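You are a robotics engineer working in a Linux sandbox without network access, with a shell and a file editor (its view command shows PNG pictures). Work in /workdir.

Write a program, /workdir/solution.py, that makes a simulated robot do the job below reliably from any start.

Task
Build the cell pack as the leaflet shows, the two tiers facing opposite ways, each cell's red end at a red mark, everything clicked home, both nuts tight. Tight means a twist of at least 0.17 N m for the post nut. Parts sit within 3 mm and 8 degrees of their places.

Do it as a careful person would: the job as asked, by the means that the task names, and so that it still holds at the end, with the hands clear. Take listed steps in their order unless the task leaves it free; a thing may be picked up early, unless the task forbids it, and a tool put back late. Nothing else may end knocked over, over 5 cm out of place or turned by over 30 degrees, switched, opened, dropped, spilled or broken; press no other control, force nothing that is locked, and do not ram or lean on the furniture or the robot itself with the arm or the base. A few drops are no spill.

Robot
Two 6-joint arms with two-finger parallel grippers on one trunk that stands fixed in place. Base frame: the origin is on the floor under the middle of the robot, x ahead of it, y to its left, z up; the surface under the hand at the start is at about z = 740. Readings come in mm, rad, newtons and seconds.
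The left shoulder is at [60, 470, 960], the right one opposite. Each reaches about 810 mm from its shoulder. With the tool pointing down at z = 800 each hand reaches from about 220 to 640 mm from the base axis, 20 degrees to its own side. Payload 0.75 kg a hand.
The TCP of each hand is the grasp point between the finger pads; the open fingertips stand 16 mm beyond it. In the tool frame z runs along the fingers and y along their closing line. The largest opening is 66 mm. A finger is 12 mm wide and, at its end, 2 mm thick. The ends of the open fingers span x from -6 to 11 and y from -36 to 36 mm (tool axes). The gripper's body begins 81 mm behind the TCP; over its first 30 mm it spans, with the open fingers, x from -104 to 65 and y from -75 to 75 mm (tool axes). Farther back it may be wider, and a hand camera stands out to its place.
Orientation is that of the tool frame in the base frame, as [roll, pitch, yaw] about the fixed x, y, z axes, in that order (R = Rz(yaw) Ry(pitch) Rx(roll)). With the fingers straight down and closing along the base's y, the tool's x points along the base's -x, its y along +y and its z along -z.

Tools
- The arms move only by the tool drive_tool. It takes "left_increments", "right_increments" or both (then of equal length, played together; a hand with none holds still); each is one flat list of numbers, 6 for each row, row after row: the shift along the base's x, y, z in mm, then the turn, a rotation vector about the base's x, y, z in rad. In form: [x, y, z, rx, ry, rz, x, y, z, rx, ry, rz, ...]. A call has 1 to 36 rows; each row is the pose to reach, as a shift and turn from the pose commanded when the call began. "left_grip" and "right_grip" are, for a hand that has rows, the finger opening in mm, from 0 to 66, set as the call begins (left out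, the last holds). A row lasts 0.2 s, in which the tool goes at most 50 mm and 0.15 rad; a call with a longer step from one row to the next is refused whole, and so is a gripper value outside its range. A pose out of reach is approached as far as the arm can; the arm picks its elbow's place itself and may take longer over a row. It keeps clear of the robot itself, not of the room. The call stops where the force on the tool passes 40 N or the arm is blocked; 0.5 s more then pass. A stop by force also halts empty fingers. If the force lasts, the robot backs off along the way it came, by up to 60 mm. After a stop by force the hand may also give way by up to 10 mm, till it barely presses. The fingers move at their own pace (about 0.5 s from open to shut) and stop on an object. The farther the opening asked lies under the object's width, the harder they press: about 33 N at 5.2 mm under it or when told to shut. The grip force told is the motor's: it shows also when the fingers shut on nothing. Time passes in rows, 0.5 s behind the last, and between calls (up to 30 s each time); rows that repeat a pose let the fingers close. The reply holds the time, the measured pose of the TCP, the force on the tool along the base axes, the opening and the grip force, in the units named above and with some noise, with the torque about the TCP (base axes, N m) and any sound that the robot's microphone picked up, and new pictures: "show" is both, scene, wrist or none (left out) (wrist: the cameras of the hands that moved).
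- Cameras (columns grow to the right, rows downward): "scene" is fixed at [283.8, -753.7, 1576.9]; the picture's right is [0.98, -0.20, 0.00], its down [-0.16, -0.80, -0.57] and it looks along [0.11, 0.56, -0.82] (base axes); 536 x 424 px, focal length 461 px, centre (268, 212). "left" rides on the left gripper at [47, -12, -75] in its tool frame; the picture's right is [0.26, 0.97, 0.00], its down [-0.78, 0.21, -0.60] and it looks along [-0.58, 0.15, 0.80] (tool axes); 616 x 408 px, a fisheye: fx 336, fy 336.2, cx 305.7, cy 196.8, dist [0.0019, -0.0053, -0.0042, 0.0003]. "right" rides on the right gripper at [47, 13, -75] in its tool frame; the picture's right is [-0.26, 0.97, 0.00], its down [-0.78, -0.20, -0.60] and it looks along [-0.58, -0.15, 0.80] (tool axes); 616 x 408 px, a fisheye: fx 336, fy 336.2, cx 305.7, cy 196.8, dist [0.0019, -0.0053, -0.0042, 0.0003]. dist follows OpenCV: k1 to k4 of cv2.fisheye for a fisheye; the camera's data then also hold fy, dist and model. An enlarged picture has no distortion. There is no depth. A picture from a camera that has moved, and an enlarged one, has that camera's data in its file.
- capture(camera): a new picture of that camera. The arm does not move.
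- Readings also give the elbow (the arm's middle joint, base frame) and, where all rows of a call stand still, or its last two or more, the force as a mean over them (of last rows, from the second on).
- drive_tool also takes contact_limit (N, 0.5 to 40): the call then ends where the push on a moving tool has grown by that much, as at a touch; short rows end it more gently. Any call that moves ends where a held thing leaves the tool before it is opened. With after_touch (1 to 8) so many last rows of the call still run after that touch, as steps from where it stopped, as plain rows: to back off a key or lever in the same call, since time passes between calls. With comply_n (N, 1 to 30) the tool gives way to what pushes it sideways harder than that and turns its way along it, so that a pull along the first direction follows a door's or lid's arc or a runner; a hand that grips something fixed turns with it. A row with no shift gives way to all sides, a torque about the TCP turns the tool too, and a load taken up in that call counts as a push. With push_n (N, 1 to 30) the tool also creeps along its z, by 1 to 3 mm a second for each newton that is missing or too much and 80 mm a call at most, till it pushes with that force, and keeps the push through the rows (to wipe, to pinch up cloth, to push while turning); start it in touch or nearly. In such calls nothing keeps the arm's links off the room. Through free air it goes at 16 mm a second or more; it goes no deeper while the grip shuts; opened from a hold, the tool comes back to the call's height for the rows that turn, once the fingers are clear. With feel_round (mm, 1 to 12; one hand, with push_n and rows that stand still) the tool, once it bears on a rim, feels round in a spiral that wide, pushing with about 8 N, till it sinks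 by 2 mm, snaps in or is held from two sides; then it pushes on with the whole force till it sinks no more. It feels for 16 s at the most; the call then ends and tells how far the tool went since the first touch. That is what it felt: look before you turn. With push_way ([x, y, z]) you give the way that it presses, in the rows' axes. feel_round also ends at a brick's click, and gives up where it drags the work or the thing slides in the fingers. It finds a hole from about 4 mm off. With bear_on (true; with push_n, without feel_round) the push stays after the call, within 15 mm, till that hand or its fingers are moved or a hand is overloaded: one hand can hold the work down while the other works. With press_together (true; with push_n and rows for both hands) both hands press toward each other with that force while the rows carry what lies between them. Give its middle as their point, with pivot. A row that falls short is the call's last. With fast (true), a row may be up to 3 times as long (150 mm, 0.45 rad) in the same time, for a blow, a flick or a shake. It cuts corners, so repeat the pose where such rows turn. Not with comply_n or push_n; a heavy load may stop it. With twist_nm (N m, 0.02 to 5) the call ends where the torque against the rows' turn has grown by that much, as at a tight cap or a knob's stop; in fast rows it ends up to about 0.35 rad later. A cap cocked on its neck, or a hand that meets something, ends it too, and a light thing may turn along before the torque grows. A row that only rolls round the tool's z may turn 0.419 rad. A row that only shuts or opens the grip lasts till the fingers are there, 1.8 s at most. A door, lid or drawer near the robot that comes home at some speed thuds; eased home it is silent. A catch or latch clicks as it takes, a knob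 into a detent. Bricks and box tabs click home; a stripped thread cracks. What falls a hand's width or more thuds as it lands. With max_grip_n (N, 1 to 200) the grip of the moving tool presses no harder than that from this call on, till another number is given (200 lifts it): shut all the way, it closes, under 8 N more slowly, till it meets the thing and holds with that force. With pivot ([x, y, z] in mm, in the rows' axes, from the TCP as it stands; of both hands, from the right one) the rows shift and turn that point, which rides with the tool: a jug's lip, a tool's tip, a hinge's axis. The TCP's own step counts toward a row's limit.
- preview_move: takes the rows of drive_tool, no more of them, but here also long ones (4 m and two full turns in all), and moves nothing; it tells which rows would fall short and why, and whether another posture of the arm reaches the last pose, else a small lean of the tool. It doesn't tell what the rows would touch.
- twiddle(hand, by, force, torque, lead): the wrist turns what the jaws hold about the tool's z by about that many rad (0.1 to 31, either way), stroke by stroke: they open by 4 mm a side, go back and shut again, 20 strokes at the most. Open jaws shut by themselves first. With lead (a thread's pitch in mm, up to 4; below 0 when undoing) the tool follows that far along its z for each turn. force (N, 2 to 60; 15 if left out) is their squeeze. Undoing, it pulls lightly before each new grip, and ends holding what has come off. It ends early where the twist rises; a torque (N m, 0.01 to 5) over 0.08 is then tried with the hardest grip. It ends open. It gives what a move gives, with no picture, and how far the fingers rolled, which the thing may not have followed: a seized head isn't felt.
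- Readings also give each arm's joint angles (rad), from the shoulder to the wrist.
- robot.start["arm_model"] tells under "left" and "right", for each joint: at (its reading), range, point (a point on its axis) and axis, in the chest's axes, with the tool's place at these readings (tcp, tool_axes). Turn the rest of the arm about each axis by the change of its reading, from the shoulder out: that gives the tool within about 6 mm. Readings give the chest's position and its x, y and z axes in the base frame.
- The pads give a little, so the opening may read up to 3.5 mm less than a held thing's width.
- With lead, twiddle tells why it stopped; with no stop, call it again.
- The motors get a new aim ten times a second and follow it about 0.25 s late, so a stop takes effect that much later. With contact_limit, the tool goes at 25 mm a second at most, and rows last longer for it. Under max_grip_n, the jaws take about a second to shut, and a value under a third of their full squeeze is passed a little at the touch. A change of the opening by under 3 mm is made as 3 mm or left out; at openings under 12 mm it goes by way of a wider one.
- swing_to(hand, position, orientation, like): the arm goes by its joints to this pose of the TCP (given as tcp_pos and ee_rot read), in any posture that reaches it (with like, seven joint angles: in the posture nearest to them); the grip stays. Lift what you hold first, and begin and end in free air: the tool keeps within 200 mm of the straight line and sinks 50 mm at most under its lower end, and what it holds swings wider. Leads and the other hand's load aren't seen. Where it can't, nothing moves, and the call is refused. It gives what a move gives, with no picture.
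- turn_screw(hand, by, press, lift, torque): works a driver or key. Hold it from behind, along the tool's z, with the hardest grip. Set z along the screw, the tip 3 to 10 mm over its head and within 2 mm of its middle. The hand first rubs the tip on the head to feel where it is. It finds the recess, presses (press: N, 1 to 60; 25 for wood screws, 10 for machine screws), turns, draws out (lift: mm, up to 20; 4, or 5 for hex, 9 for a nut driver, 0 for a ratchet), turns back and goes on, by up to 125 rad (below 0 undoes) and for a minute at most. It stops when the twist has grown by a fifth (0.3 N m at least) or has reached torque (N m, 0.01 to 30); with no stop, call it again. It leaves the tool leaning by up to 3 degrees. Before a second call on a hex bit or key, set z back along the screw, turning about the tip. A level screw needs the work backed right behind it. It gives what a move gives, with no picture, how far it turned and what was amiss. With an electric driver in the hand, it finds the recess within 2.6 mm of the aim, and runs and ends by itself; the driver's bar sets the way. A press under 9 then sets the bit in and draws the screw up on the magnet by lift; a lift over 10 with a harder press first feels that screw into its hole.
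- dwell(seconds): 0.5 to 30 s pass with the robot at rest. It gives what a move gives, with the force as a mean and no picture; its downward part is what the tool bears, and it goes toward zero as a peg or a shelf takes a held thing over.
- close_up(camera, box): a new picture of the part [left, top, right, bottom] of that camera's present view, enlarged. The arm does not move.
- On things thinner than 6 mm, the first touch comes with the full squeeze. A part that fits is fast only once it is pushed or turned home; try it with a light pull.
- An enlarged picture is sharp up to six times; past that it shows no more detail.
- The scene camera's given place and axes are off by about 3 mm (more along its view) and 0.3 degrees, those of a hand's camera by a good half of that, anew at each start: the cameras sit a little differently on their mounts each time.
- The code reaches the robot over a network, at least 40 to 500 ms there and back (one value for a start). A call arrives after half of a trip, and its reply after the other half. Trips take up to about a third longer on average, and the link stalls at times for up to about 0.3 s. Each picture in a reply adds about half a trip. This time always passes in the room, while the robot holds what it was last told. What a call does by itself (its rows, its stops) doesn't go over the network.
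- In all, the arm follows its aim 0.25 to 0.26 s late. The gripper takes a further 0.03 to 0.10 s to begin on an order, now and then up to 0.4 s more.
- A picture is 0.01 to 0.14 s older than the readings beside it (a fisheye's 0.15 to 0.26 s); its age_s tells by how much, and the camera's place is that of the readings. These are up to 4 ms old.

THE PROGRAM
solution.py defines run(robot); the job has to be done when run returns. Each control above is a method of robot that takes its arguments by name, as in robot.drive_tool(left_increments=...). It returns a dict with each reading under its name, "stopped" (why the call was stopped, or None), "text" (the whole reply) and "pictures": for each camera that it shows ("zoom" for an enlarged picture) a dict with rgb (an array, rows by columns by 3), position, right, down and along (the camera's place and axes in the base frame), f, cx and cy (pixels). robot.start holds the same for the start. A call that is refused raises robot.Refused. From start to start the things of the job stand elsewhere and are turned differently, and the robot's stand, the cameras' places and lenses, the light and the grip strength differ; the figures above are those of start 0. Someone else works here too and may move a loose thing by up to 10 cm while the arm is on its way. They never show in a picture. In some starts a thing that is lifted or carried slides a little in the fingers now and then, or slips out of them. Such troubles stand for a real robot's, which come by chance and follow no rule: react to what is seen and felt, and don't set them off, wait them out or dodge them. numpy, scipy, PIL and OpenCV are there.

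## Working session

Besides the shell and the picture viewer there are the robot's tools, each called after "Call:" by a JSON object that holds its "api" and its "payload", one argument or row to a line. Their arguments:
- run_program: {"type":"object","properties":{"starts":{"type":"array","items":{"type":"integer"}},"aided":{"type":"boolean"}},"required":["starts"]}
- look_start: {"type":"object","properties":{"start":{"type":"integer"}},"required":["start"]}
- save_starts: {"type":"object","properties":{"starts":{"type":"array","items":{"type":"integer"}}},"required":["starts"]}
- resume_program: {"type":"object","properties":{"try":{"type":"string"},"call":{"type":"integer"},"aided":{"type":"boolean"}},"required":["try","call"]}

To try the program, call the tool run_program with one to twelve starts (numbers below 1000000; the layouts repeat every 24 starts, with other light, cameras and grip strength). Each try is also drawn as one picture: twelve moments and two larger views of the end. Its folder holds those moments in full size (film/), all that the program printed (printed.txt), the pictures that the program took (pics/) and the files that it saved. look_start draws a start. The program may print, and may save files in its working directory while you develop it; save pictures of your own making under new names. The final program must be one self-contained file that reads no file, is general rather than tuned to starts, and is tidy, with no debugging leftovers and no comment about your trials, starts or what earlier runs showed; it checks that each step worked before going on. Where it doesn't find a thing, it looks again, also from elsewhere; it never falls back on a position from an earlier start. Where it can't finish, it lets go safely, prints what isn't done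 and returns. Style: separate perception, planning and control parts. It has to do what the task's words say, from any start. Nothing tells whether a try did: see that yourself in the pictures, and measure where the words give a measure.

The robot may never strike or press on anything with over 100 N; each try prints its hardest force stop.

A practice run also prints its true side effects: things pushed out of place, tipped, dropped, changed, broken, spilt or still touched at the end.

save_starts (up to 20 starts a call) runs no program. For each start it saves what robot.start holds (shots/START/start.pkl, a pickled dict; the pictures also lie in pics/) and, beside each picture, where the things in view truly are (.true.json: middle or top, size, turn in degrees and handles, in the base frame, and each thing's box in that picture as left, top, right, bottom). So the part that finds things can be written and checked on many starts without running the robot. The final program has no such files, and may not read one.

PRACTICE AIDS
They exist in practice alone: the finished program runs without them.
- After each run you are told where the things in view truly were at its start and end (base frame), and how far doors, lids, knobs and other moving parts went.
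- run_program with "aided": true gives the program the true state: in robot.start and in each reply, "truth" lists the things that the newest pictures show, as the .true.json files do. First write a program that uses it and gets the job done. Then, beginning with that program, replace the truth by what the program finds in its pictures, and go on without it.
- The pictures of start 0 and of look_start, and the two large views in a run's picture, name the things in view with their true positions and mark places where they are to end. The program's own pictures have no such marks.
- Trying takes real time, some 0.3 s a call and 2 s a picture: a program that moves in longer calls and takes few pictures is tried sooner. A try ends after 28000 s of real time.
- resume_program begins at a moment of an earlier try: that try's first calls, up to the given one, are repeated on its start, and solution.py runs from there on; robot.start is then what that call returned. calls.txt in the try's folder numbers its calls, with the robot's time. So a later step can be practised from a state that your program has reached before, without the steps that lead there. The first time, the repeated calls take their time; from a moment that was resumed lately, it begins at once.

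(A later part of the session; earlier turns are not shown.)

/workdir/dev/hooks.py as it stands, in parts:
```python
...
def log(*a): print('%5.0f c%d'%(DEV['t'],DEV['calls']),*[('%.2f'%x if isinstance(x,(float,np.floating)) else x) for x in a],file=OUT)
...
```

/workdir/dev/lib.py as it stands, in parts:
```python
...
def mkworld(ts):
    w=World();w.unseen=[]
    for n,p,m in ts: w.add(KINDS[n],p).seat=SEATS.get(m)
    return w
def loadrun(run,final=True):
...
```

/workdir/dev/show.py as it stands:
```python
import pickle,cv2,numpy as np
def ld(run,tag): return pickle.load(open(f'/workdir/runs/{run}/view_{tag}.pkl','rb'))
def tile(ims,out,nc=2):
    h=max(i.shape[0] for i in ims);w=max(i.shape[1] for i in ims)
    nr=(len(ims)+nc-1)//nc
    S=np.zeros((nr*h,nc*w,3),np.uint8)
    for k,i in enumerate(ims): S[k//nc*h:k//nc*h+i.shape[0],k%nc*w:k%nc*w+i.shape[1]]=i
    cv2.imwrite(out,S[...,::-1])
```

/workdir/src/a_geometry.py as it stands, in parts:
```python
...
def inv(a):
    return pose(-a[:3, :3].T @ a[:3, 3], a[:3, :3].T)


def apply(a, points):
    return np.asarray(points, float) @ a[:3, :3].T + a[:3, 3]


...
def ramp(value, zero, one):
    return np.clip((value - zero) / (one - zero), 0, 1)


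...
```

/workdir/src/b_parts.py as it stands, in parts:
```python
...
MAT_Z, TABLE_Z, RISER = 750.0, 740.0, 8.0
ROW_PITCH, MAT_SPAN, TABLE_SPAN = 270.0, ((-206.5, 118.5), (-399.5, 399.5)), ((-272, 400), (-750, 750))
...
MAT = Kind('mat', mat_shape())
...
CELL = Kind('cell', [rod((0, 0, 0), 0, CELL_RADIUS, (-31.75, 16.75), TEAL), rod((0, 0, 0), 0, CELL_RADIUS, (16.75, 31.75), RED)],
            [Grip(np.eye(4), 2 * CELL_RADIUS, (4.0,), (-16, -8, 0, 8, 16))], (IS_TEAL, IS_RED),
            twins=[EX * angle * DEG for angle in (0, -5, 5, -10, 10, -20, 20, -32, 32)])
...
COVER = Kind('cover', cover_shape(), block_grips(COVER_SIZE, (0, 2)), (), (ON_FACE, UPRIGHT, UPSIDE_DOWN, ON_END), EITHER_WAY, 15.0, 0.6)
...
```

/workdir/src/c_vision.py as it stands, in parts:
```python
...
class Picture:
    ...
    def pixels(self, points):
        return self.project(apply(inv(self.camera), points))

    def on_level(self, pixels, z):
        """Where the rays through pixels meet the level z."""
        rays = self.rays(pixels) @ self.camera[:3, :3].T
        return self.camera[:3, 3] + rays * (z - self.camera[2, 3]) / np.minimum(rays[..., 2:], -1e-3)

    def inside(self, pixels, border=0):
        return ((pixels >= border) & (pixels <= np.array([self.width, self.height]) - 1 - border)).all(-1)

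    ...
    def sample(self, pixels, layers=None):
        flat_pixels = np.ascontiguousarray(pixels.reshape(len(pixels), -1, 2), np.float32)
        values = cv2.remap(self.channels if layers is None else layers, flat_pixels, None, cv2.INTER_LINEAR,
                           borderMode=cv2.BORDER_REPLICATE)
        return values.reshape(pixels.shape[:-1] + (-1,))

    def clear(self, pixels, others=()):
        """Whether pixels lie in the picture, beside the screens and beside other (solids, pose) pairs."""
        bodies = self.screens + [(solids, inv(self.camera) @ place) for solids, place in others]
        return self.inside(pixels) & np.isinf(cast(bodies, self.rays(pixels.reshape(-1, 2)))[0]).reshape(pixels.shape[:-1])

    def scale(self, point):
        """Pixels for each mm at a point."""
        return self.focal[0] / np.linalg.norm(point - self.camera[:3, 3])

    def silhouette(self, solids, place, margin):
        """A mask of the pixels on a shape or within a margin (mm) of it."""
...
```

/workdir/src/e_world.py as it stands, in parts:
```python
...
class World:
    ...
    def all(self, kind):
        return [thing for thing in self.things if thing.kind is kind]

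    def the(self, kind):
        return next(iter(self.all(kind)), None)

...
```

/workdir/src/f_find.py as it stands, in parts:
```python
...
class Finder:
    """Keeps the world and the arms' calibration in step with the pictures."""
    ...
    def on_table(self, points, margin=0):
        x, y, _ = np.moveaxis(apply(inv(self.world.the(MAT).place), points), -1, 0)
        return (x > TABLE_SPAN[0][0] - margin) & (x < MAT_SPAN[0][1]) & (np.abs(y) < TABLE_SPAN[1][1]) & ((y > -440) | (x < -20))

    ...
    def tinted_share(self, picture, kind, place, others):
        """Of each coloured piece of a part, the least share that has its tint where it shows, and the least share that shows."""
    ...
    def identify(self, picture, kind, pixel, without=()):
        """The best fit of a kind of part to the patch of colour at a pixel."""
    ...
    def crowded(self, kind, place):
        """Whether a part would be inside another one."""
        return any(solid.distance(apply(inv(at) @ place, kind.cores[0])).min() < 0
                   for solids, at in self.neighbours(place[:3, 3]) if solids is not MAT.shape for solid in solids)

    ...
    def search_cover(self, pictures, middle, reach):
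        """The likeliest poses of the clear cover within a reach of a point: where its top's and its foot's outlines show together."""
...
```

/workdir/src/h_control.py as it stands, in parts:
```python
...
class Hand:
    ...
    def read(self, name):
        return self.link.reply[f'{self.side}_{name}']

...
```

View /workdir/runs/041_start10/film.png

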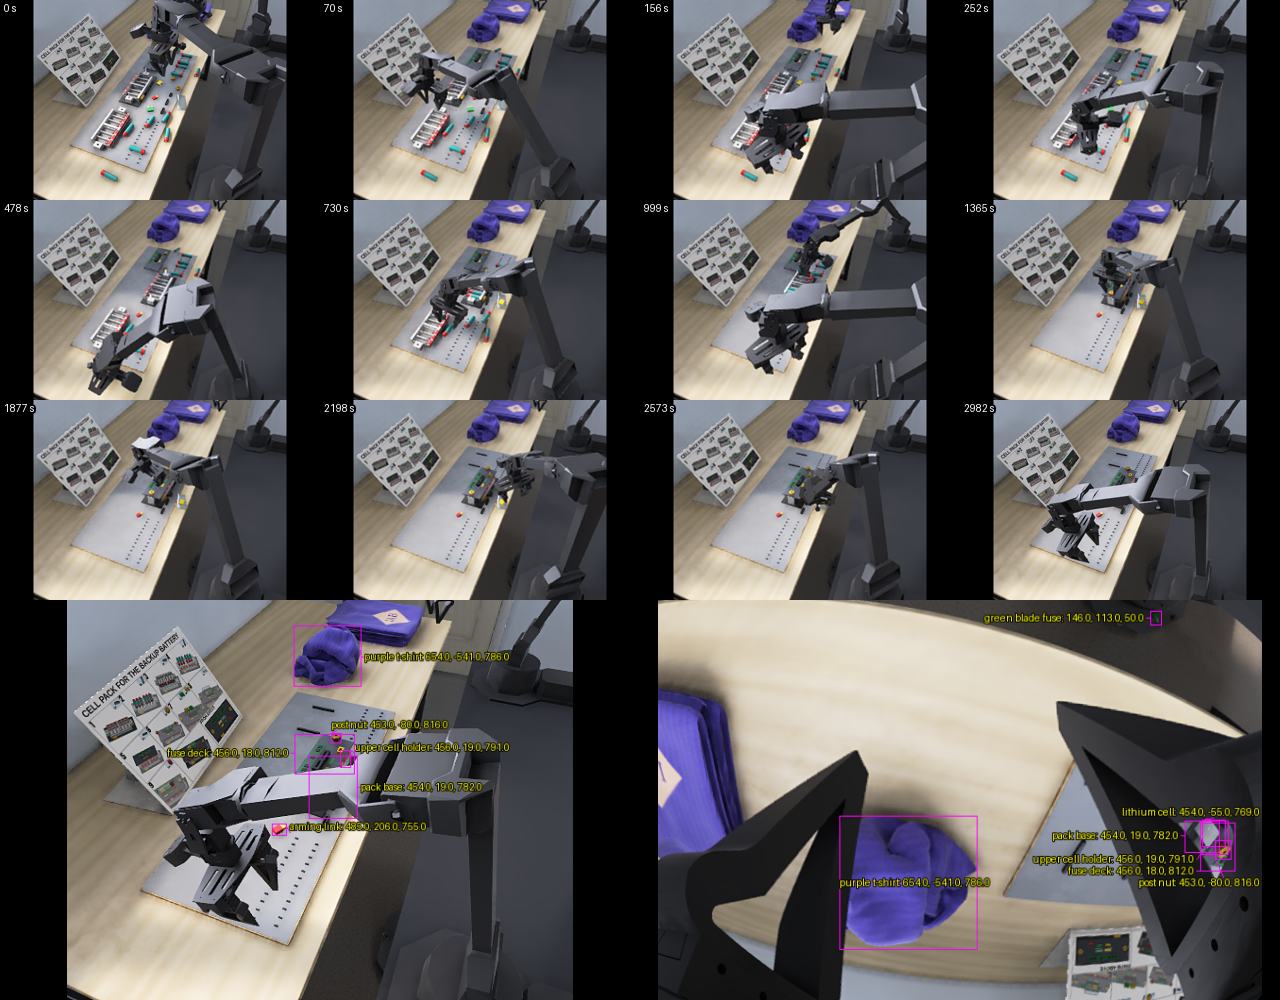

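```bash
cd /workdir; cat src/f_find.py
```

```text
# =====================================================================================
# Perception: finding the parts
# =====================================================================================

class HandPicture(Picture):
    """A picture of a hand's camera, whose pose follows the arm's calibration."""

    def __init__(self, data, arm, q, gap):
        super().__init__(data)
        self.arm, self.q, self.gap = arm, q, gap
        self.recalibrate()

    def recalibrate(self):
        self.tool = self.arm.true_pose(self.q)
        self.camera = self.tool @ self.arm.mount()
        self.screens = [(finger_shape(self.gap), inv(self.arm.mount()))]


class Finder:
    """Keeps the world and the arms' calibration in step with the pictures."""

    def __init__(self, world, arms):
        self.world, self.calibration = world, Calibration(arms)

    def sight_fingers(self, picture):
        """Learn from the fingertips in a picture how the camera sits on the hand."""
        picture.screens = []
        fit = fit_shape([picture], fingertip_shape(picture.gap), picture.tool, [2, 2, 2, 0.004, 0.004, 0.004], spacing=4)
        if fit.share > 0.5:
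            fit.place, turn = inv(picture.tool) @ fit.place, np.kron(np.eye(2), picture.tool[:3, :3])
            fit.information = turn.T @ fit.information @ turn
            self.calibration.add_sighting(picture.arm, None, picture.arm.mount(), fit, None)
            self.calibration.solve(1)
        picture.recalibrate()

    def fit_level(self, picture, thing, reach=None, swing=3):
        """Fit one of the large level parts, where it is expected or within a reach (along x and y) and a swing (degrees) of that."""
        shape, others, guesses = thing.kind.shape, self.world.bodies(without=[thing]), [thing.place]
        if thing.kind is BASE:
            shape, others = self.world.pack_shape(), self.world.bodies(without=self.world.pack())
        if reach is not None:
            top = thing.place[2, 3] + (7 if thing.kind is DECK else max(s.points[:, 2].max() for s in shape if s.radius > 80))
            strips = int(reach[1] / 70) + 1
            guesses = [search_shape(picture, shape, shift(y=reach[1] * (2 * k + 1 - strips) / strips) @ thing.place, top, (70 + swing, 125),
                                    (reach[0], reach[1] / strips), np.arange(-swing, swing + 1, 3) * DEG, 2.0)[1] for k in range(strips)]
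        fits = [fit_shape([picture], shape, guess, [10, 10, 10, 0.07, 0.07, 0.07], others, 4 if reach is None else 6) for guess in guesses]
        best = max(fits, key=lambda fit: fit.share * min(fit.count, 100))
        best = fit_shape([picture], shape, best.place, [10, 10, 10, 0.07, 0.07, 0.07], others, 2)
        return best if best.share > 0.6 and best.count > 60 else None

    def sight(self, picture, thing, reach=None):
        """Measure a large level part and improve the calibration by it. Returns its pose as this picture has it, or None."""
        fit = self.fit_level(picture, thing, reach)
        if fit is None:
            return None
        seen = inv(picture.camera) @ fit.place
        if thing.landmark is None:
            thing.landmark = self.calibration.add_place(flat(*fit.place[:2, 3], thing.place[2, 3], heading(fit.place[:, 0])))
        self.calibration.add_sighting(picture.arm, picture.q, picture.camera, fit, thing.landmark)
        self.calibration.solve(2)
        for other in self.world.things:
            if other.landmark is not None:
                other.place = self.calibration.places[other.landmark]
        picture.recalibrate()
        return picture.camera @ seen

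    def ground(self, points, radius=0):
        """The level of the table, the mat or a large part under points: the highest within a radius, or for one below 0 the lowest."""
        x, y, _ = np.moveaxis(apply(inv(self.world.the(MAT).place), points), -1, 0)
        level = np.where((MAT_SPAN[0][0] < x) & (x < MAT_SPAN[0][1]) & (np.abs(y) < MAT_SPAN[1][1]), MAT_Z, TABLE_Z)
        return np.maximum(level, self.world.platforms().height(points, radius))[()]

    def on_table(self, points, margin=0):
        x, y, _ = np.moveaxis(apply(inv(self.world.the(MAT).place), points), -1, 0)
        return (x > TABLE_SPAN[0][0] - margin) & (x < MAT_SPAN[0][1]) & (np.abs(y) < TABLE_SPAN[1][1]) & ((y > -440) | (x < -20))

    def neighbours(self, point, without=()):
        """The bodies that may hide something at a point or lie behind it."""
        return [(thing.kind.shape, thing.place) for thing in self.world.things if thing not in without
                and thing.kind is not COVER and np.linalg.norm(thing.middle - point) < 80 + thing.kind.shape[0].radius]

    def refit(self, picture, kind, place, without=(), reach=3.0, height_doubt=1.0):
        """Fit a small part near a pose. The fit's share is lessened where the part's tint is missing."""
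        others = self.neighbours(place[:3, 3], without)
        fit = fit_shape([picture], kind.shape, place, [5, 5, height_doubt, 0.15, 0.15, 0.15], others, reach, spacing=5)
        fit.share *= min(1.0, 1.3 * self.tinted_share(picture, kind, fit.place, others)[0])
        return fit

    def measure(self, picture, thing):
        """Fit a small part in an enlarged picture, which also tells its height and how it leans."""
        def fitted(place):
            for reach in (4, 1.5):
                fit = self.refit(picture, kind, self.grounded(picture, kind, place), [thing], reach, 4)
                place = fit.place
            return fit

        def variants(place, steps):
            middle = apply(place, kind.shape[0].middle)
            return [shift(*middle + step[:3]) @ spin(step[3:]) @ shift(*-middle) @ place for step in steps]

        def best_of(places):
            return max(map(fitted, places), key=lambda fit: fit.share)

        kind, sight = thing.kind, thing.middle - picture.camera[:3, 3]
        steps = np.vstack([np.r_[sight * 8 / sight[2], 0, 0, 0], np.eye(6)[3:] * 0.45])
        best = fitted(thing.place)
        if best.share < kind.convincing + 0.1 and kind.tints:
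            best = best_of([best.place, self.identify(picture, kind, picture.pixels(thing.middle), [thing]).place])
        for _ in range(3):
            if kind in (YELLOW_FUSE, GREEN_FUSE):
                best = best_of([best.place] + variants(best.place, [np.r_[0, 0, 0, np.pi * best.place[:3, 0]]]))
            if best.share > kind.convincing + 0.1:
                break
            before, best = best, best_of([best.place] + variants(best.place, np.vstack([steps, -steps])))
            if best.share < before.share + 0.03:
                break
        return best

    def grounded(self, picture, kind, place):
        """A pose moved along the line of sight till the part neither floats nor lies under the ground."""
        points, sight = apply(place, kind.skin), place[:3, 3] - picture.camera[:3, 3]
        over_lowest, over_highest = ((points[:, 2] - self.ground(points, radius)).min() for radius in (-4, 2))
        if kind is COVER:
            over_lowest = max(over_lowest, points[:, 2].min() - MAT_Z)
        return shift(*sight * (max(-2 - over_lowest, 0) - max(over_highest - 4, 0)) / sight[2]) @ place

    def tinted_share(self, picture, kind, place, others):
        """Of each coloured piece of a part, the least share that has its tint where it shows, and the least share that shows."""
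        view, tinted, showing = inv(picture.camera), 1.0, 1.0
        for solid, core, tint in zip(kind.shape, kind.cores, kind.tints):
            pixels = picture.pixels(apply(place, core))
            rays = picture.rays(pixels)
            depth, colour, _ = cast([(kind.shape, view @ place)], rays)
            shows = picture.inside(pixels, 3) & (cast(picture.screens + [(solids, view @ at) for solids, at in others], rays)[0] > depth - 3)
            own, showing = shows & (colour == solid.colour).all(1), min(showing, shows.mean())
            if own.mean() > 0.25:
                rgb = picture.sample(pixels[own], picture.rgb)
                glare = 0.7 * ramp(rgb[:, :2].min(1) / max(np.quantile(picture.rgb[::4, ::4, :2].min(2), 0.998), 200), 0.8, 0.9)
                tinted = min(tinted, float(np.maximum(tints(rgb[None])[0, :, tint], glare).mean()))
        return tinted, showing

    def identify(self, picture, kind, pixel, without=()):
        """The best fit of a kind of part to the patch of colour at a pixel."""
        line = picture.on_level(np.tile(pixel, (40, 1)), np.linspace(MAT_Z + 88, MAT_Z + 10, 40)[:, None])
        grounds = self.ground(line, -1)
        ground = grounds[np.argmax(np.r_[line[:-1, 2] < grounds[:-1] + 10, True])]
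        point = picture.on_level(pixel, ground + 10)
        nearby = [(coloured(solids), at) for solids, at in self.neighbours(point, without)]
        size, fits = kind.shape[0].radius + 14, []
        for rest in kind.rests:
            yaws = [0] if kind is NUT and abs(rest[2, 2]) > 0.9 else np.arange(0, 360, 15) * DEG
            guess = search_shape(picture, kind.shape, shift(*point[:2], ground) @ rest, ground + 10, (size, size), (22, 22), yaws, 1.5, nearby)[1]
            middle = apply(guess, kind.shape[0].middle)
            for turn in (0,) if kind is CELL or len(yaws) == 1 else (0, np.pi):
                fits.append(self.refit(picture, kind, flat(*middle, turn) @ shift(*-middle) @ guess, without))
                fits[-1].share *= 1 if rest is kind.rests[0] else 0.9
        best = max(fits, key=lambda fit: fit.share)
        return self.refit(picture, kind, best.place, without, 1.5)

    def recheck(self, picture, thing):
        """A new fit of a known small part, or None if too little of it shows."""
        if picture.scale(thing.middle) < 0.9 or self.tinted_share(picture, thing.kind, thing.place, self.neighbours(thing.middle, [thing]))[1] < 0.6:
            return None
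        fit = self.refit(picture, thing.kind, thing.place, [thing])
        if fit.share < 0.7:
            again = self.refit(picture, thing.kind, self.refit(picture, thing.kind, thing.place, [thing], 8.0).place, [thing])
            fit = again if again.share > fit.share else fit
        return fit

    def crowded(self, kind, place):
        """Whether a part would be inside another one."""
        return any(solid.distance(apply(inv(at) @ place, kind.cores[0])).min() < 0
                   for solids, at in self.neighbours(place[:3, 3]) if solids is not MAT.shape for solid in solids)

    def discover(self, picture, free):
        """Yield the kind and fit of each coloured part that lies on the free pixels."""
        tint = tints(picture.rgb)
        pixels = np.argwhere(free & (tint.max(2) > 0.5))[:, ::-1]
        points = picture.on_level(pixels, MAT_Z + 5)
        usable = pixels[picture.clear(pixels) & self.on_table(points, 30) & (np.linalg.norm(points - picture.camera[:3, 3], axis=1) < 380)]
        free = np.zeros_like(free)
        free[usable[:, 1], usable[:, 0]] = True
        for kinds in ((CELL,), (PLUG,), (GREEN_FUSE,), (YELLOW_FUSE, NUT)):
            while True:
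                _, labels, sizes, middles = cv2.connectedComponentsWithStats((free & (tint[..., kinds[0].tints[0]] > 0.5)).astype(np.uint8))
                k = 1 + sizes[1:, 4].argmax() if len(sizes) > 1 else 0
                if not k or sizes[k, 4] < (300 if CELL in kinds else 110) * picture.scale(picture.on_level(middles[k], MAT_Z)) ** 2:
                    break
                fit, kind = max(((self.identify(picture, kind, middles[k]), kind) for kind in kinds), key=lambda pair: pair[0].share)
                covered = picture.silhouette(kind.shape, fit.place, 3.0)
                if fit.share > 0.55 and self.tinted_share(picture, kind, fit.place, [])[1] > 0.6 and (covered & (labels == k)).any():
                    yield kind, fit
                    free &= ~covered
                else:
                    free &= labels != k

    def scan(self, picture):
        """Refit the coloured loose parts that a picture shows, add those that are new and forget those that are gone."""
        world, free, doubtful = self.world, np.ones((picture.height, picture.width), bool), []
        for thing in list(world.things):
            fit = self.recheck(picture, thing) if thing.kind.tints and thing.loose else None
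            if fit is not None and fit.share < 0.5:
                doubtful.append(thing)
                world.things.remove(thing)
            elif thing.kind not in (MAT, COVER):
                free &= ~picture.silhouette(coloured(thing.kind.shape) if thing.kind in LARGE else thing.kind.shape,
                                            thing.place if fit is None else fit.place, 4.0)
                if fit is not None and fit.share * fit.count > 0.7 * thing.evidence:
                    thing.place, thing.evidence = fit.place, fit.share * fit.count
        for kind, fit in self.discover(picture, free):
            if not self.crowded(kind, fit.place):
                same = [old for old in doubtful if old.kind is kind and np.linalg.norm(old.place[:3, 3] - fit.place[:3, 3]) < 30]
                thing = doubtful.pop(doubtful.index(same[0])) if same else Thing(kind, fit.place)
                thing.place, thing.evidence = fit.place, fit.share * fit.count
                world.things.append(thing)
        for thing in doubtful:
            if not self.crowded(thing.kind, thing.place) and self.tinted_share(picture, thing.kind, thing.place, self.neighbours(thing.middle))[0] > 0.3:
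                world.things.append(thing)

    def track_pack(self, picture, reach=4.0):
        """Measure where the pack stands. Returns whether it was found."""
        pack = self.world.pack()
        shape, others, place = self.world.pack_shape(), self.world.bodies(without=pack), pack[0].place
        fit = Fit(flat(*place[:2, 3], MAT_Z, heading(place[:, 0])))
        for limit, spread in ((reach, [5, 5, 1, 0.005, 0.005, 0.03]), (1.5, [2, 2, 2, 0.01, 0.01, 0.02])):
            fit = fit_shape([picture], shape, fit.place, spread, others, limit)
        if fit.share > 0.5 and fit.count > 40:
            self.world.move_pack(fit.place)
            return True
        return False

    def fit_held(self, picture, thing):
        """Fit the part that is between the fingers: it can only have slid and turned in their plane."""
        others, axes, best = self.neighbours(thing.middle, [thing]), picture.tool[:3, :3], Fit(thing.place)
        for slid, turned in ((0, 0), (4, 0), (8, 0), (2, 0.2), (2, -0.2)):
            about = shift(*apply(picture.tool, TIP))
            fit = Fit(shift(z=-slid) @ about @ spin(axes[:, 1] * turned) @ inv(about) @ thing.place)
            for reach in (4, 1.5):
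                fit = fit_shape([picture], thing.kind.shape, fit.place, [2, 1, 1, 0.03, 0.1, 0.03], others, reach, 5, axes)
            best = max(best, fit, key=lambda one: one.share)
            if best.share > thing.kind.convincing + 0.1:
                break
        return best

    def fit_seated(self, picture, thing, above=0.0):
        """Fit a part that is in its seat or about a height above it. Returns the fit, and the part's pose in the seat's frame."""
        home, others = self.world.the(BASE).place @ thing.seat.home, self.neighbours(thing.middle, [thing])
        fits = [fit_shape([picture], thing.kind.shape, shift(z=z) @ home, [0.3, 0.3, 4, 0.02, 0.02, 0.01], others, 2.5, 5)
                for z in {0.0, above / 2, above}]
        best = max(fits, key=lambda fit: fit.share)
        return best, inv(home) @ best.place

    def open_side(self, picture, cover):
        """Light through the cover's open side crosses one wall only. Returns how much bluer it is through its top than through its foot."""
        view, (width, length, height) = inv(picture.camera), COVER_SIZE
        pixels = corners(np.arange(0, picture.width, 4), np.arange(0, picture.height, 4), [0])[:, :2]
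        rays, rgb = picture.rays(pixels), picture.sample(pixels, cv2.blur(picture.rgb, (5, 5))) + 1.0
        behind = cast(picture.screens + [(solids, view @ at) for solids, at in self.world.bodies([cover])], rays)[1]

        def through(solids):
            return np.isfinite(cast([(solids, view @ cover.place)], rays)[0])

        def face(z, inset):
            return through([mark(around(0, width - inset), around(0, length - inset), z, SMOKE)])

        blue = np.full(len(pixels), np.nan)
        for ground in (MAT_BLUE, WOOD):
            over = (behind == ground).all(1)
            if (over & ~through(COVER.shape)).sum() > 100:
                tint = np.log(rgb[:, 2] / rgb[:, 0])
                blue[over] = tint[over] - np.median(tint[over & ~through(COVER.shape)])
        foot, top = (blue[face(z, 6) & ~face(height - z, 0) & np.isfinite(blue)] for z in (0, height))
        squarely = abs(unit(cover.middle - picture.camera[:3, 3]) @ cover.place[:3, 2])
        return ramp(squarely, 0.25, 0.5) * (np.quantile(top, 0.75) - np.quantile(foot, 0.75)) if min(len(foot), len(top)) > 40 else 0.0

    def search_cover(self, pictures, middle, reach):
        """The likeliest poses of the clear cover within a reach of a point: where its top's and its foot's outlines show together."""
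        step, mat, masks = 1.5, self.world.the(MAT), []
        xs, ys = (middle[k] + np.arange(-reach[k] - 50, reach[k] + 50, step) for k in (0, 1))
        for picture in pictures:
            pixels = np.stack(np.meshgrid(np.arange(0, picture.width, 4), np.arange(0, picture.height, 4)), -1)
            shown = picture.clear(pixels) & self.on_table(picture.on_level(pixels, TABLE_Z), -4)
            shown = cv2.erode(cv2.resize(shown.astype(np.uint8), (picture.width, picture.height)), np.ones((9, 9), np.uint8)) > 0
            for thing in self.world.things:
                if thing.kind is not COVER:
                    shown &= ~picture.silhouette(thing.kind.shape[2:] if thing is mat else thing.kind.shape, thing.place, 3.5)
            masks.append(shown)

        @lru_cache(maxsize=None)
        def field(level):
            grid = np.stack(np.broadcast_arrays(xs[:, None], ys, level), -1)
            fields, worths = zip(*(edge_field(picture, shown, grid) for picture, shown in zip(pictures, masks)))
            return sum(fields) / (sum(worths) + 0.7)[..., None]

        found = []
        for rest in COVER.rests[:2] + COVER.rests[3:]:
            sizes = np.abs(rest[:3, :3]) @ COVER_SIZE
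            for ground in (MAT_Z, TABLE_Z):
                both, best = field(ground + sizes[2]) + 0.7 * field(ground), (-1, None)
                for yaw in np.arange(0, 180, 4) * DEG:
                    template = outline_template(sizes[:2], yaw, step)
                    match = sum(cv2.filter2D(both[..., k], -1, template[..., k], borderType=cv2.BORDER_CONSTANT) for k in (0, 1))
                    row, column = np.unravel_index(match.argmax(), match.shape)
                    if match[row, column] > best[0]:
                        best = float(match[row, column]), flat(xs[row], ys[column], ground, yaw) @ rest
                found.append(best)
        return sorted(found, key=lambda pair: -pair[0])
```

```bash
cd /workdir; awk '/survey 0/{f=1} /checkpoint looked/{f=0} f' runs/041_start10/log.txt | sed 's/  */ /g' | cut -c1-150; cat dev/v.py; for s in 0 1 2 4 6 8 19; do awk '/survey 0/{f=1} /checkpoint looked/{f=0} f' runs/041_start$s/log.txt | grep -E "measure|open" | sed 's/  */ /g' | cut -c1-90 | tr '\n' ';'; echo; done
```

```text
 102 c57 !! survey 0
 108 c61 unsteady 2
 163 c84 !! survey 1
 193 c102 unsteady 2
 222 c115 measure cover 0.36 107 [-10.91 -1.43 12.95 3.45 4.14 2.21]
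 231 c120 measure cover 0.64 72 [ 32.61 -5.56 9.49 0.6 -63.96 -1.44]
 231 c120 open side 0.00
 242 c125 measure cover 0.27 30 [ 6.83 11.66 -4.78 -0.29 6.69 -55.74]
 252 c130 measure cover 0.61 65 [ 4.94 -7.15 -3.12 0.46 -29.16 -1.02]
 252 c130 open side -0.01
 260 c134 measure cover 0.24 21 [ 4.4 1.95 -7.46 -4.15 -3.43 -0.83]
 269 c139 measure cover 0.69 70 [-7.11 -0.02 -5.33 -0.25 -0.28 0.22]
 269 c139 open side 0.01
# usage: v.py run call [call...]  : pictures (nearest at or before call; -1 = last) with the world as believed right after
exec(open('/workdir/dev/lib.py').read())
ims=[];raw='raw' in sys.argv;a=[x for x in sys.argv[1:] if x!='raw']
for x in a:
    if '_' in x or x[0]=='0': A,pics,W=loadrun(x,False);continue
    k=len(pics)+int(x) if int(x)<0 else max(i for i,p in enumerate(pics) if p.number<=int(x))
    p=pics[k];w=mkworld(pics[k+1].world) if k+1<len(pics) and pics[k+1].number==p.number+1 else mkworld(p.world)
    s=616/p.width if p.dist is not None else 408/p.height
    im=cv2.resize(p.rgb,None,fx=s,fy=s,interpolation=cv2.INTER_AREA) if raw else draw(p,w,s)
    cv2.putText(im,str(p.number),(5,20),0,.6,(255,0,255),2);ims.append(im)
tile(ims,'v/a.png',min(len(ims),3 if max(i.shape[1] for i in ims)<500 else 2))
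 260 c116 measure cover 0.90 238 [ 0.87 -1.43 2.73 -0.72 -0.02 -1.15]; 260 c116 open side 0.03; 270 c121 measure cover 0.87 165 [-1.48 0.44 -1.4 0.24 1.73 -0.87]; 270 c121 open side -0.12; 281 c126 measure cover 0.85 224 [ 1.23 -0.24 0.91 1.17 -2.42 0.29]; 281 c126 open side 0.03; 292 c131 measure cover 0.93 180 [-2.41 -0.37 0.58 -1.03 0.13 0.16]; 292 c131 open side -0.10;
 187 c85 measure cover 0.96 254 [ 1.27 -1.16 2.28 2.72 1.27 0.53]; 187 c85 open side 0.12; 197 c90 measure cover 0.99 194 [ 0.11 2.22 0.37 -2.73 -0.54 -1.01]; 197 c90 open side -0.01;
 240 c113 measure cover 0.84 108 [ 0.14 0.91 -0.63 1.05 -2.62 0.87]; 240 c113 open side 0.08; 251 c119 measure cover 0.94 184 [ 1.38 -0.81 2.46 -0.95 0.88 -0.1 ]; 251 c119 open side 0.06;
 171 c85 measure cover 0.83 216 [-1.04 1.6 1.52 0.24 -0.96 -1.46]; 171 c85 open side -0.07; 180 c90 measure cover 0.89 178 [ 0.95 -0.07 -0.56 0.76 -0.58 -0.22]; 180 c90 open side -0.12;
 219 c112 measure cover 0.95 251 [ 1.15 -0.02 1.18 0.58 0.42 -0.7 ]; 219 c112 open side -0.05; 228 c117 measure cover 0.74 123 [-1.27 1.05 0.52 -0.09 -6.2 0.64]; 228 c117 open side -0.13;
 248 c114 measure cover 0.87 206 [ 3.37 -0.49 1.27 -0.71 -14.27 1.87]; 248 c114 open side -0.00; 258 c119 measure cover 0.85 154 [ 0.89 -0.21 0.6 0.13 -0.72 0.11]; 258 c119 open side 0.13;
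 240 c113 measure cover 0.85 223 [-1.78 -1.28 2.51 1.06 0.13 2.33]; 240 c113 open side -0.07; 249 c117 measure cover 0.97 197 [ 1.83 0.08 -0.05 -1.19 0.01 -0.4 ]; 249 c117 open side -0.00; 257 c122 measure cover 0.94 257 [-0.98 -0.82 -0.17 0.49 -0.62 -0.07]; 257 c122 open side -0.06;
```

```bash
cd /workdir; cat > /tmp/t5.py <<'E'
exec(open('/workdir/dev/lib.py').read())
import re,time
def surveyed(run):
    A,pics,W=loadrun(run);L=open(f'/workdir/runs/{run}/log.txt').read()
    c0=int(re.search(r'c(\d+) !! survey 0',L).group(1));c1=int(re.search(r'c(\d+)   measure cover',L).group(1))
    after=[p for p in pics if p.number>c1-3][0]
    P=[p for p in pics if c0<p.number<after.number];W=mkworld([t for t in after.world if t[0]!='cover'])
    return A,P,W
if __name__=='__main__':
  for run in sys.argv[1:]:
    A,P,W=surveyed(run);F=Finder(W,list(A.values()));t0=time.time()
    found=F.search_cover(P,apply(W.the(MAT).place,(-150,0,0)),(120,500))
    print(run,len(P),['%.2f(%.0f %.0f %.0f)'%(s,*apply(p,COVER.shape[0].middle)) for s,p in found],'%.1fs'%(time.time()-t0))
E
python3 /tmp/t5.py 041_start{0,1,2,4,6,8,10,19} 040_start3; grep -n "def edge_field" -A42 src/c_vision.py
```

```text
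041_start0 16 ['0.39(386 -12 760)', '0.24(386 -17 750)', '0.21(392 -14 770)', '0.20(395 -6 760)', '0.13(393 48 790)', '0.13(527 -528 780)'] 9.4s
041_start1 8 ['0.38(404 -10 760)', '0.25(406 -6 750)', '0.20(404 -13 760)', '0.19(529 -352 780)', '0.19(404 -7 770)', '0.18(310 564 790)'] 7.2s
041_start2 16 ['0.39(417 -107 770)', '0.31(420 -103 760)', '0.20(426 -109 760)', '0.16(428 -112 750)', '0.15(417 -91 790)', '0.14(420 -92 780)'] 8.5s
041_start4 8 ['0.29(427 -167 760)', '0.22(432 -164 750)', '0.22(420 -171 770)', '0.22(421 -170 760)', '0.14(331 133 780)', '0.14(331 459 790)'] 6.3s
041_start6 16 ['0.37(467 195 760)', '0.24(468 192 750)', '0.18(474 191 770)', '0.16(470 188 760)', '0.14(546 -367 790)', '0.13(558 -364 780)'] 9.0s
041_start8 16 ['0.26(303 -164 750)', '0.22(306 -163 760)', '0.19(447 -368 760)', '0.17(456 -380 770)', '0.13(317 205 790)', '0.13(333 -34 780)'] 7.5s
041_start10 16 ['0.23(376 -311 760)', '0.23(373 408 750)', '0.16(541 -366 790)', '0.14(367 -311 770)', '0.14(566 -363 780)', '0.13(370 -221 760)'] 9.9s
041_start19 16 ['0.50(407 -3 760)', '0.34(411 -2 750)', '0.24(405 -3 770)', '0.22(410 -0 760)', '0.15(398 -30 780)', '0.14(393 -32 790)'] 9.6s
040_start3 16 ['0.26(431 60 760)', '0.20(341 -321 750)', '0.16(512 -349 770)', '0.15(531 -375 790)', '0.13(531 -373 780)', '0.13(512 -352 760)'] 9.7s
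269:def edge_field(picture, shown, grid):
270-    """On a level grid, how crisp an edge the picture has and its doubled angle, as a vector; and how well each point shows."""
271-    pixels = picture.pixels(grid)
272-    known = picture.inside(pixels, 4) & (picture.sample(pixels, shown.astype(np.float32))[..., 0] > 0.99)
273-    down, across = np.gradient(picture.sample(pixels, crisp_edges(picture)), axis=(0, 1))
274-    fine, coarse = np.moveaxis(down ** 2 + across ** 2, -1, 0)
275-    noise = 6 * np.median(fine[known]) if known.any() else 1.0
276-    crisp = np.maximum(fine - coarse, 0) / (fine + noise) / (fine + 1e-12)
277-    field = np.dstack([down[..., 0] ** 2 - across[..., 0] ** 2, 2 * down[..., 0] * across[..., 0]]) * crisp[..., None]
278-    worth = known * ramp(np.linalg.norm(grid - picture.camera[:3, 3], axis=-1), 450, 250)
279-    return (field * worth[..., None]).astype(np.float32), worth.astype(np.float32)
280-
281-
282-def outline_template(sizes, yaw, step):
283-    """The edge field of a rectangle."""
284-    half = int(np.hypot(*sizes) / 2 / step) + 3
285-    points = np.stack(np.mgrid[-half:half + 1, -half:half + 1], -1) * step @ turns(2, yaw)[:2, :2]
286-    beyond = np.abs(points) - np.array(sizes) / 2 + 0.5
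287-    sides = np.exp(-(beyond / 1.5) ** 2) * (beyond[..., ::-1] < 0)
288-    sides /= np.sqrt(sides.sum((0, 1)))
289-    weight = (sides[..., 0] - sides[..., 1]) / sides.sum()
290-    return (weight[..., None] * [np.cos(2 * yaw), np.sin(2 * yaw)]).astype(np.float32)
```

```bash
cd /workdir; cat > /tmp/t6.py <<'E'
__name__='x';exec(open('/tmp/t5.py').read())
A,P,W=surveyed('041_start10');ims=[]
for p in P:
    px=p.pixels(np.array([332,62,756.]))
    if p.inside(px,20) and p.scale(np.array([332,62,756.]))>0.9:
        x,y=px.astype(int);im=np.pad(p.rgb,((100,100),(100,100),(0,0)))[y:y+200,x:x+200];ims.append(cv2.resize(im,None,fx=1.5,fy=1.5,interpolation=cv2.INTER_CUBIC))
tile(ims,'v/a.png',4);print(len(ims))
E
python3 /tmp/t6.py
```

```text
2
```

View /workdir/v/a.png

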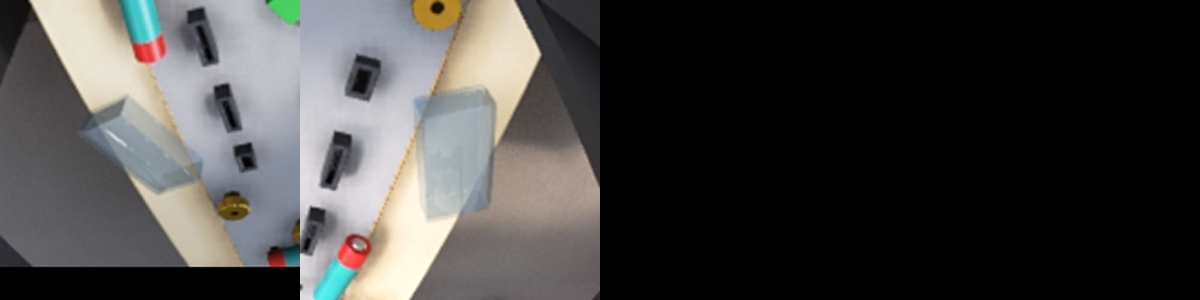

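```bash
cd /workdir; sed -n '/^class Fit/,/^def tints/p' src/c_vision.py | head -120
```

```text
class Fit:
    """A fitted pose, how much of the expected outline was found, and the pose's information matrix."""

    def __init__(self, place, share=0.0, count=0, information=None):
        self.place, self.share, self.count = place, share, count
        self.information = np.zeros((6, 6)) if information is None else information


def fit_shape(pictures, solids, place, spread, others=(), reach=4.0, spacing=7.0, axes=np.eye(3)):
    """Move a shape till its edges lie on those in the pictures.

    `spread` is how far the guess `place` may be off (six standard deviations, along and about `axes`),
    `reach` how far the search for edges begins (mm).
    """
    guess, prior = place, np.kron(np.eye(2), axes) / np.square(spread) @ np.kron(np.eye(2), axes).T
    result = Fit(place)
    for stage in (1.0, 0.7, 0.4, 0.2, 0.1):
        found = []
        for picture in pictures:
            view = inv(picture.camera)
            points, normal, change = visible_edges(picture, solids, view @ place,
                                                   [(s, view @ p) for s, p in others] + picture.screens, spacing)
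            if len(points):
                seen = apply(view @ place, points)
                scale = picture.focal[0] / np.median(np.linalg.norm(seen, axis=1))
                pixels, limit = picture.project(seen), max(2.5, reach * stage * scale)
                offset, clarity, tinted = match_edges(picture, pixels, normal, change, limit)
                found.append((picture, points, normal, (pixels * normal).sum(1) + offset,
                              clarity * np.where(tinted, 1, 0.4), np.where(tinted, 1, 0.4), limit))
        if not found:
            return Fit(guess)
        for inner in range(4):
            matrix, vector, good, total, count = np.zeros((6, 6)), np.zeros(6), 0.0, 0.0, 0
            for picture, points, normal, target, weight, worth, limit in found:
                world = apply(place, points)
                pixels = picture.pixels(world)
                rate = np.stack([((picture.pixels(world + 0.01 * e) - pixels) * normal).sum(1) for e in np.eye(3)], 1)
                rate = np.hstack([rate, np.cross(world - place[:3, 3], rate)]) / 0.01
                miss = target - (pixels * normal).sum(1)
                trust = weight / (1 + (miss / max(0.8, limit / (2 + inner))) ** 2) ** 2 / 4
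                matrix += rate.T @ (rate * trust[:, None])
                vector += rate.T @ (trust * miss)
                close = (np.abs(miss) < 1.5) & (weight > 0)
                good, total, count = good + worth[close].sum(), total + worth.sum(), count + int(close.sum())
            place = nudge(place, np.linalg.solve(matrix + prior, vector + prior @ between(place, guess)))
        result = Fit(place, good / total, count, matrix)
    return result


def search_shape(picture, solids, place, level, size, reach, yaws, step, others=()):
    """Slide and turn a shape on its level till its colours match the picture's best. Returns the match and the pose.

    `size` is half the shape's extent and `reach` how far it may slide (both along x and y). `others` are left out of the picture.
    """
    def grid(half):
        xs, ys = (np.arange(-n, n + 1) * step for n in np.ceil(np.array(half) / step))
        return np.stack(np.broadcast_arrays(xs[:, None] + place[0, 3], ys + place[1, 3], level), -1)

    def looks(rgb, known):
        light = rgb.mean(-1)
        light = (light - np.median(light[known])) / 250 if known.any() else 0 * light
        return (np.dstack([tints(rgb), light]) * known[..., None]).astype(np.float32)

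    def correlate(a, b):
        return sum(cv2.matchTemplate(a[..., k], b[..., k], cv2.TM_CCORR) for k in range(a.shape[2]))

    view, window = inv(picture.camera), grid(size)
    pixels = picture.pixels(grid(np.add(size, reach)))
    known = picture.clear(pixels, others)
    seen = looks(picture.sample(pixels, picture.rgb).astype(np.float32), known)
    energy = correlate((seen ** 2).sum(-1, keepdims=True), np.ones(window.shape[:2] + (1,), np.float32))
    rays, best = unit(apply(view, window).reshape(-1, 3)), (-1.0, place)
    for yaw in yaws:
        turned = nudge(place, np.r_[0, 0, 0, 0, 0, yaw])
        drawn = looks(cast([(solids, view @ turned)], rays)[1].reshape(window.shape), np.ones(window.shape[:2], bool))
        match = correlate(seen, drawn) / np.sqrt((np.maximum(energy, 0) + 0.3 * (drawn ** 2).sum()) * (drawn ** 2).sum() + 1e-6)
        at = np.unravel_index(match.argmax(), match.shape)
        if match[at] > best[0]:
            best = float(match[at]), shift(*((at - (np.array(match.shape) - 1) / 2) * step)) @ turned
    return best


def crisp_edges(picture):
    """For each pixel the slope of the logarithm of its warm light, at a fine scale and at a coarse one."""
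    light = np.log(picture.rgb.astype(np.float32) @ np.float32([0.65, 0.35, 0]) + 20)
    return np.dstack([cv2.GaussianBlur(light, (0, 0), blur) for blur in (0.8, 2.4)])


def edge_field(picture, shown, grid):
    """On a level grid, how crisp an edge the picture has and its doubled angle, as a vector; and how well each point shows."""
    pixels = picture.pixels(grid)
    known = picture.inside(pixels, 4) & (picture.sample(pixels, shown.astype(np.float32))[..., 0] > 0.99)
    down, across = np.gradient(picture.sample(pixels, crisp_edges(picture)), axis=(0, 1))
    fine, coarse = np.moveaxis(down ** 2 + across ** 2, -1, 0)
    noise = 6 * np.median(fine[known]) if known.any() else 1.0
    crisp = np.maximum(fine - coarse, 0) / (fine + noise) / (fine + 1e-12)
    field = np.dstack([down[..., 0] ** 2 - across[..., 0] ** 2, 2 * down[..., 0] * across[..., 0]]) * crisp[..., None]
    worth = known * ramp(np.linalg.norm(grid - picture.camera[:3, 3], axis=-1), 450, 250)
    return (field * worth[..., None]).astype(np.float32), worth.astype(np.float32)


def outline_template(sizes, yaw, step):
    """The edge field of a rectangle."""
    half = int(np.hypot(*sizes) / 2 / step) + 3
    points = np.stack(np.mgrid[-half:half + 1, -half:half + 1], -1) * step @ turns(2, yaw)[:2, :2]
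    beyond = np.abs(points) - np.array(sizes) / 2 + 0.5
    sides = np.exp(-(beyond / 1.5) ** 2) * (beyond[..., ::-1] < 0)
    sides /= np.sqrt(sides.sum((0, 1)))
    weight = (sides[..., 0] - sides[..., 1]) / sides.sum()
    return (weight[..., None] * [np.cos(2 * yaw), np.sin(2 * yaw)]).astype(np.float32)
```

```bash
cd /workdir; cat > /tmp/t6.py <<'E'
__name__='x';exec(open('/tmp/t5.py').read())
ims=[]
for run in sys.argv[1:]:
    A,P,W=surveyed(run);F=Finder(W,list(A.values()));mat=W.the(MAT);step=2.0
    mid=apply(mat.place,(-150,0,0));xs,ys=(mid[k]+np.arange(-r,r,step) for k,r in ((0,150),(1,550)))
    grid=np.stack(np.broadcast_arrays(xs[:,None],ys,MAT_Z+6),-1);S=0;Wt=0
    for p in P:
        px=p.pixels(grid);free=np.ones((p.height,p.width),bool)
        for t in W.things: free&=~p.silhouette(t.kind.shape[2:] if t is mat else t.kind.shape,t.place,3.5)
        known=p.clear(px)&(p.sample(px,free.astype(np.float32))[...,0]>0.99)
        rgb=p.sample(px,cv2.blur(p.rgb,(3,3)))+5.0;blue=np.log(rgb[...,2]/rgb[...,0])
        x,y,_=np.moveaxis(apply(inv(mat.place),p.on_level(px,MAT_Z-4)),-1,0)
        inmat=np.minimum(np.minimum(x-MAT_SPAN[0][0],MAT_SPAN[0][1]-x),MAT_SPAN[1][1]-np.abs(y))
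        worth=ramp(np.linalg.norm(grid-p.camera[:3,3],axis=-1),450,250)
        for over in (inmat>7,(inmat<-7)&F.on_table(p.on_level(px,TABLE_Z),-4)):
            over=over&known&(worth>0)
            if over.sum()>300:
                S=S+np.clip(blue-np.median(blue[over]),-0.1,0.2)*over*worth;Wt=Wt+over*worth
    H=S/(Wt+0.2);im=np.clip(100+H*900,0,255).astype(np.uint8)[::-1,::-1];ims.append(np.dstack([im]*3))
tile(ims,'v/a.png',2)
E
python3 /tmp/t6.py 041_start{0,1,2,4,6,8,10,19} 040_start3
```

```text
(no output)
```

View /workdir/v/a.png

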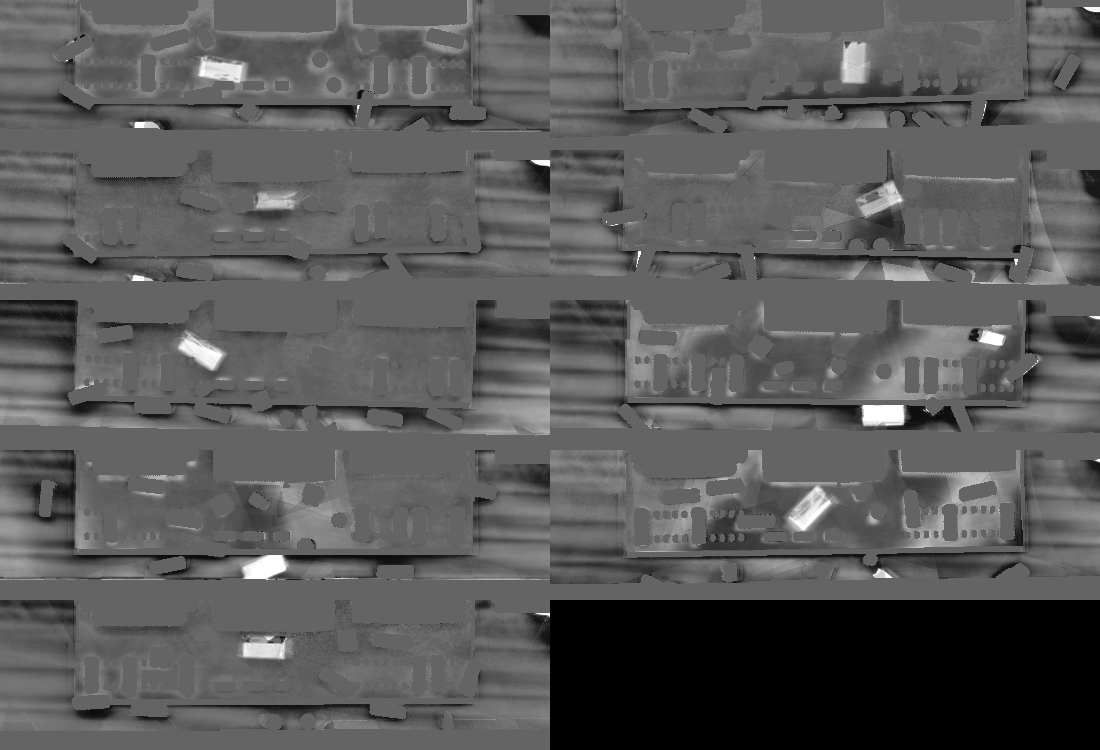

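```bash
cd /workdir; cat > /tmp/t7.py <<'E'
__name__='x';exec(open('/tmp/t5.py').read())
ims=[]
for run,pt in (('041_start0',(266,127,749)),('041_start2',(256,145,749)),('041_start19',(262,-162,749)),('041_start8',(460,-368,759)),('041_start8',(401,-437,759))):
    A,P,W=surveyed(run);F=Finder(W,list(A.values()));pt=np.array(pt,float);print(run,pt,len(W.all(CELL)))
    W.things=[t for t in W.things if t.kind is not CELL or np.linalg.norm(t.middle-pt)>20]
    for p in P:
        px=p.pixels(pt);d=np.linalg.norm(pt-p.camera[:3,3])
        if p.inside(px,0) and d<400:
            f=F.identify(p,CELL,px);print('  ',p.number,px.round(),'d%.0f'%d,'clear',p.clear(px[None])[0],'share %.2f %d'%(f.share,f.count),np.round(F.tinted_share(p,CELL,f.place,[]),2),f.place[:3,3].round(),F.crowded(CELL,f.place))
            x,y=px.astype(int);im=np.pad(p.rgb,((60,60),(60,60),(0,0)))[y:y+120,x:x+120].copy();cv2.putText(im,str(p.number),(2,12),0,.4,(255,0,255));ims.append(im)
tile(ims,'v/a.png',9)
E
python3 /tmp/t7.py
```

```text
041_start0 [266. 127. 749.] 11
   66 [144. 126.] d265 clear False share 0.00 3 [0. 1.] [272. 150. 749.] False
   104 [422. 177.] d274 clear False share 0.00 11 [0.  0.8] [246. 114. 749.] False
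041_start2 [256. 145. 749.] 11
   64 [132. 120.] d271 clear False share 0.88 15 [0.99 0.  ] [257. 144. 749.] False
   101 [429. 181.] d279 clear False share 0.00 8 [0.   0.82] [233. 137. 749.] False
041_start19 [ 262. -162.  749.] 11
   72 [490.  97.] d263 clear True share 1.00 23 [0.98 0.49] [ 260. -160.  749.] False
   78 [364. 346.] d387 clear True share 0.95 19 [1. 1.] [ 260. -159.  749.] False
   93 [184. 180.] d275 clear False share 0.00 5 [0.   0.54] [ 251. -142.  749.] False
041_start8 [ 460. -368.  759.] 11
   75 [200. 254.] d280 clear True share 0.89 25 [0.95 0.38] [ 458. -371.  759.] False
   78 [197. 136.] d248 clear True share 0.83 17 [1. 0.] [ 458. -368.  759.] False
   81 [540. 190.] d289 clear False share 0.00 0 [1. 0.] [ 437. -349.  759.] False
   84 [463. 181.] d253 clear False share 0.00 8 [0.   0.99] [ 476. -390.  759.] False
   87 [444. 200.] d252 clear True share 1.00 14 [0.99 0.  ] [ 458. -372.  759.] False
   90 [163. 238.] d289 clear False share 0.00 0 [0.   0.38] [ 482. -345.  759.] True
   93 [337. 406.] d379 clear True share 0.75 3 [0.78 0.15] [ 457. -371.  759.] False
041_start8 [ 401. -437.  759.] 11
   75 [112. 203.] d307 clear False share 0.63 16 [0.51 0.62] [ 394. -442.  759.] False
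   78 [301.  61.] d223 clear True share 1.00 42 [0.98 1.  ] [ 398. -441.  759.] False
   81 [455. 130.] d244 clear False share 1.00 16 [1. 0.] [ 399. -441.  759.] False
   84 [355. 119.] d228 clear True share 1.00 42 [0.98 1.  ] [ 398. -441.  759.] False
   87 [339. 260.] d258 clear True share 0.93 38 [0.87 1.  ] [ 398. -440.  759.] False
   90 [ 83. 189.] d324 clear True share 0.90 23 [0.88 1.  ] [ 398. -441.  759.] False
```

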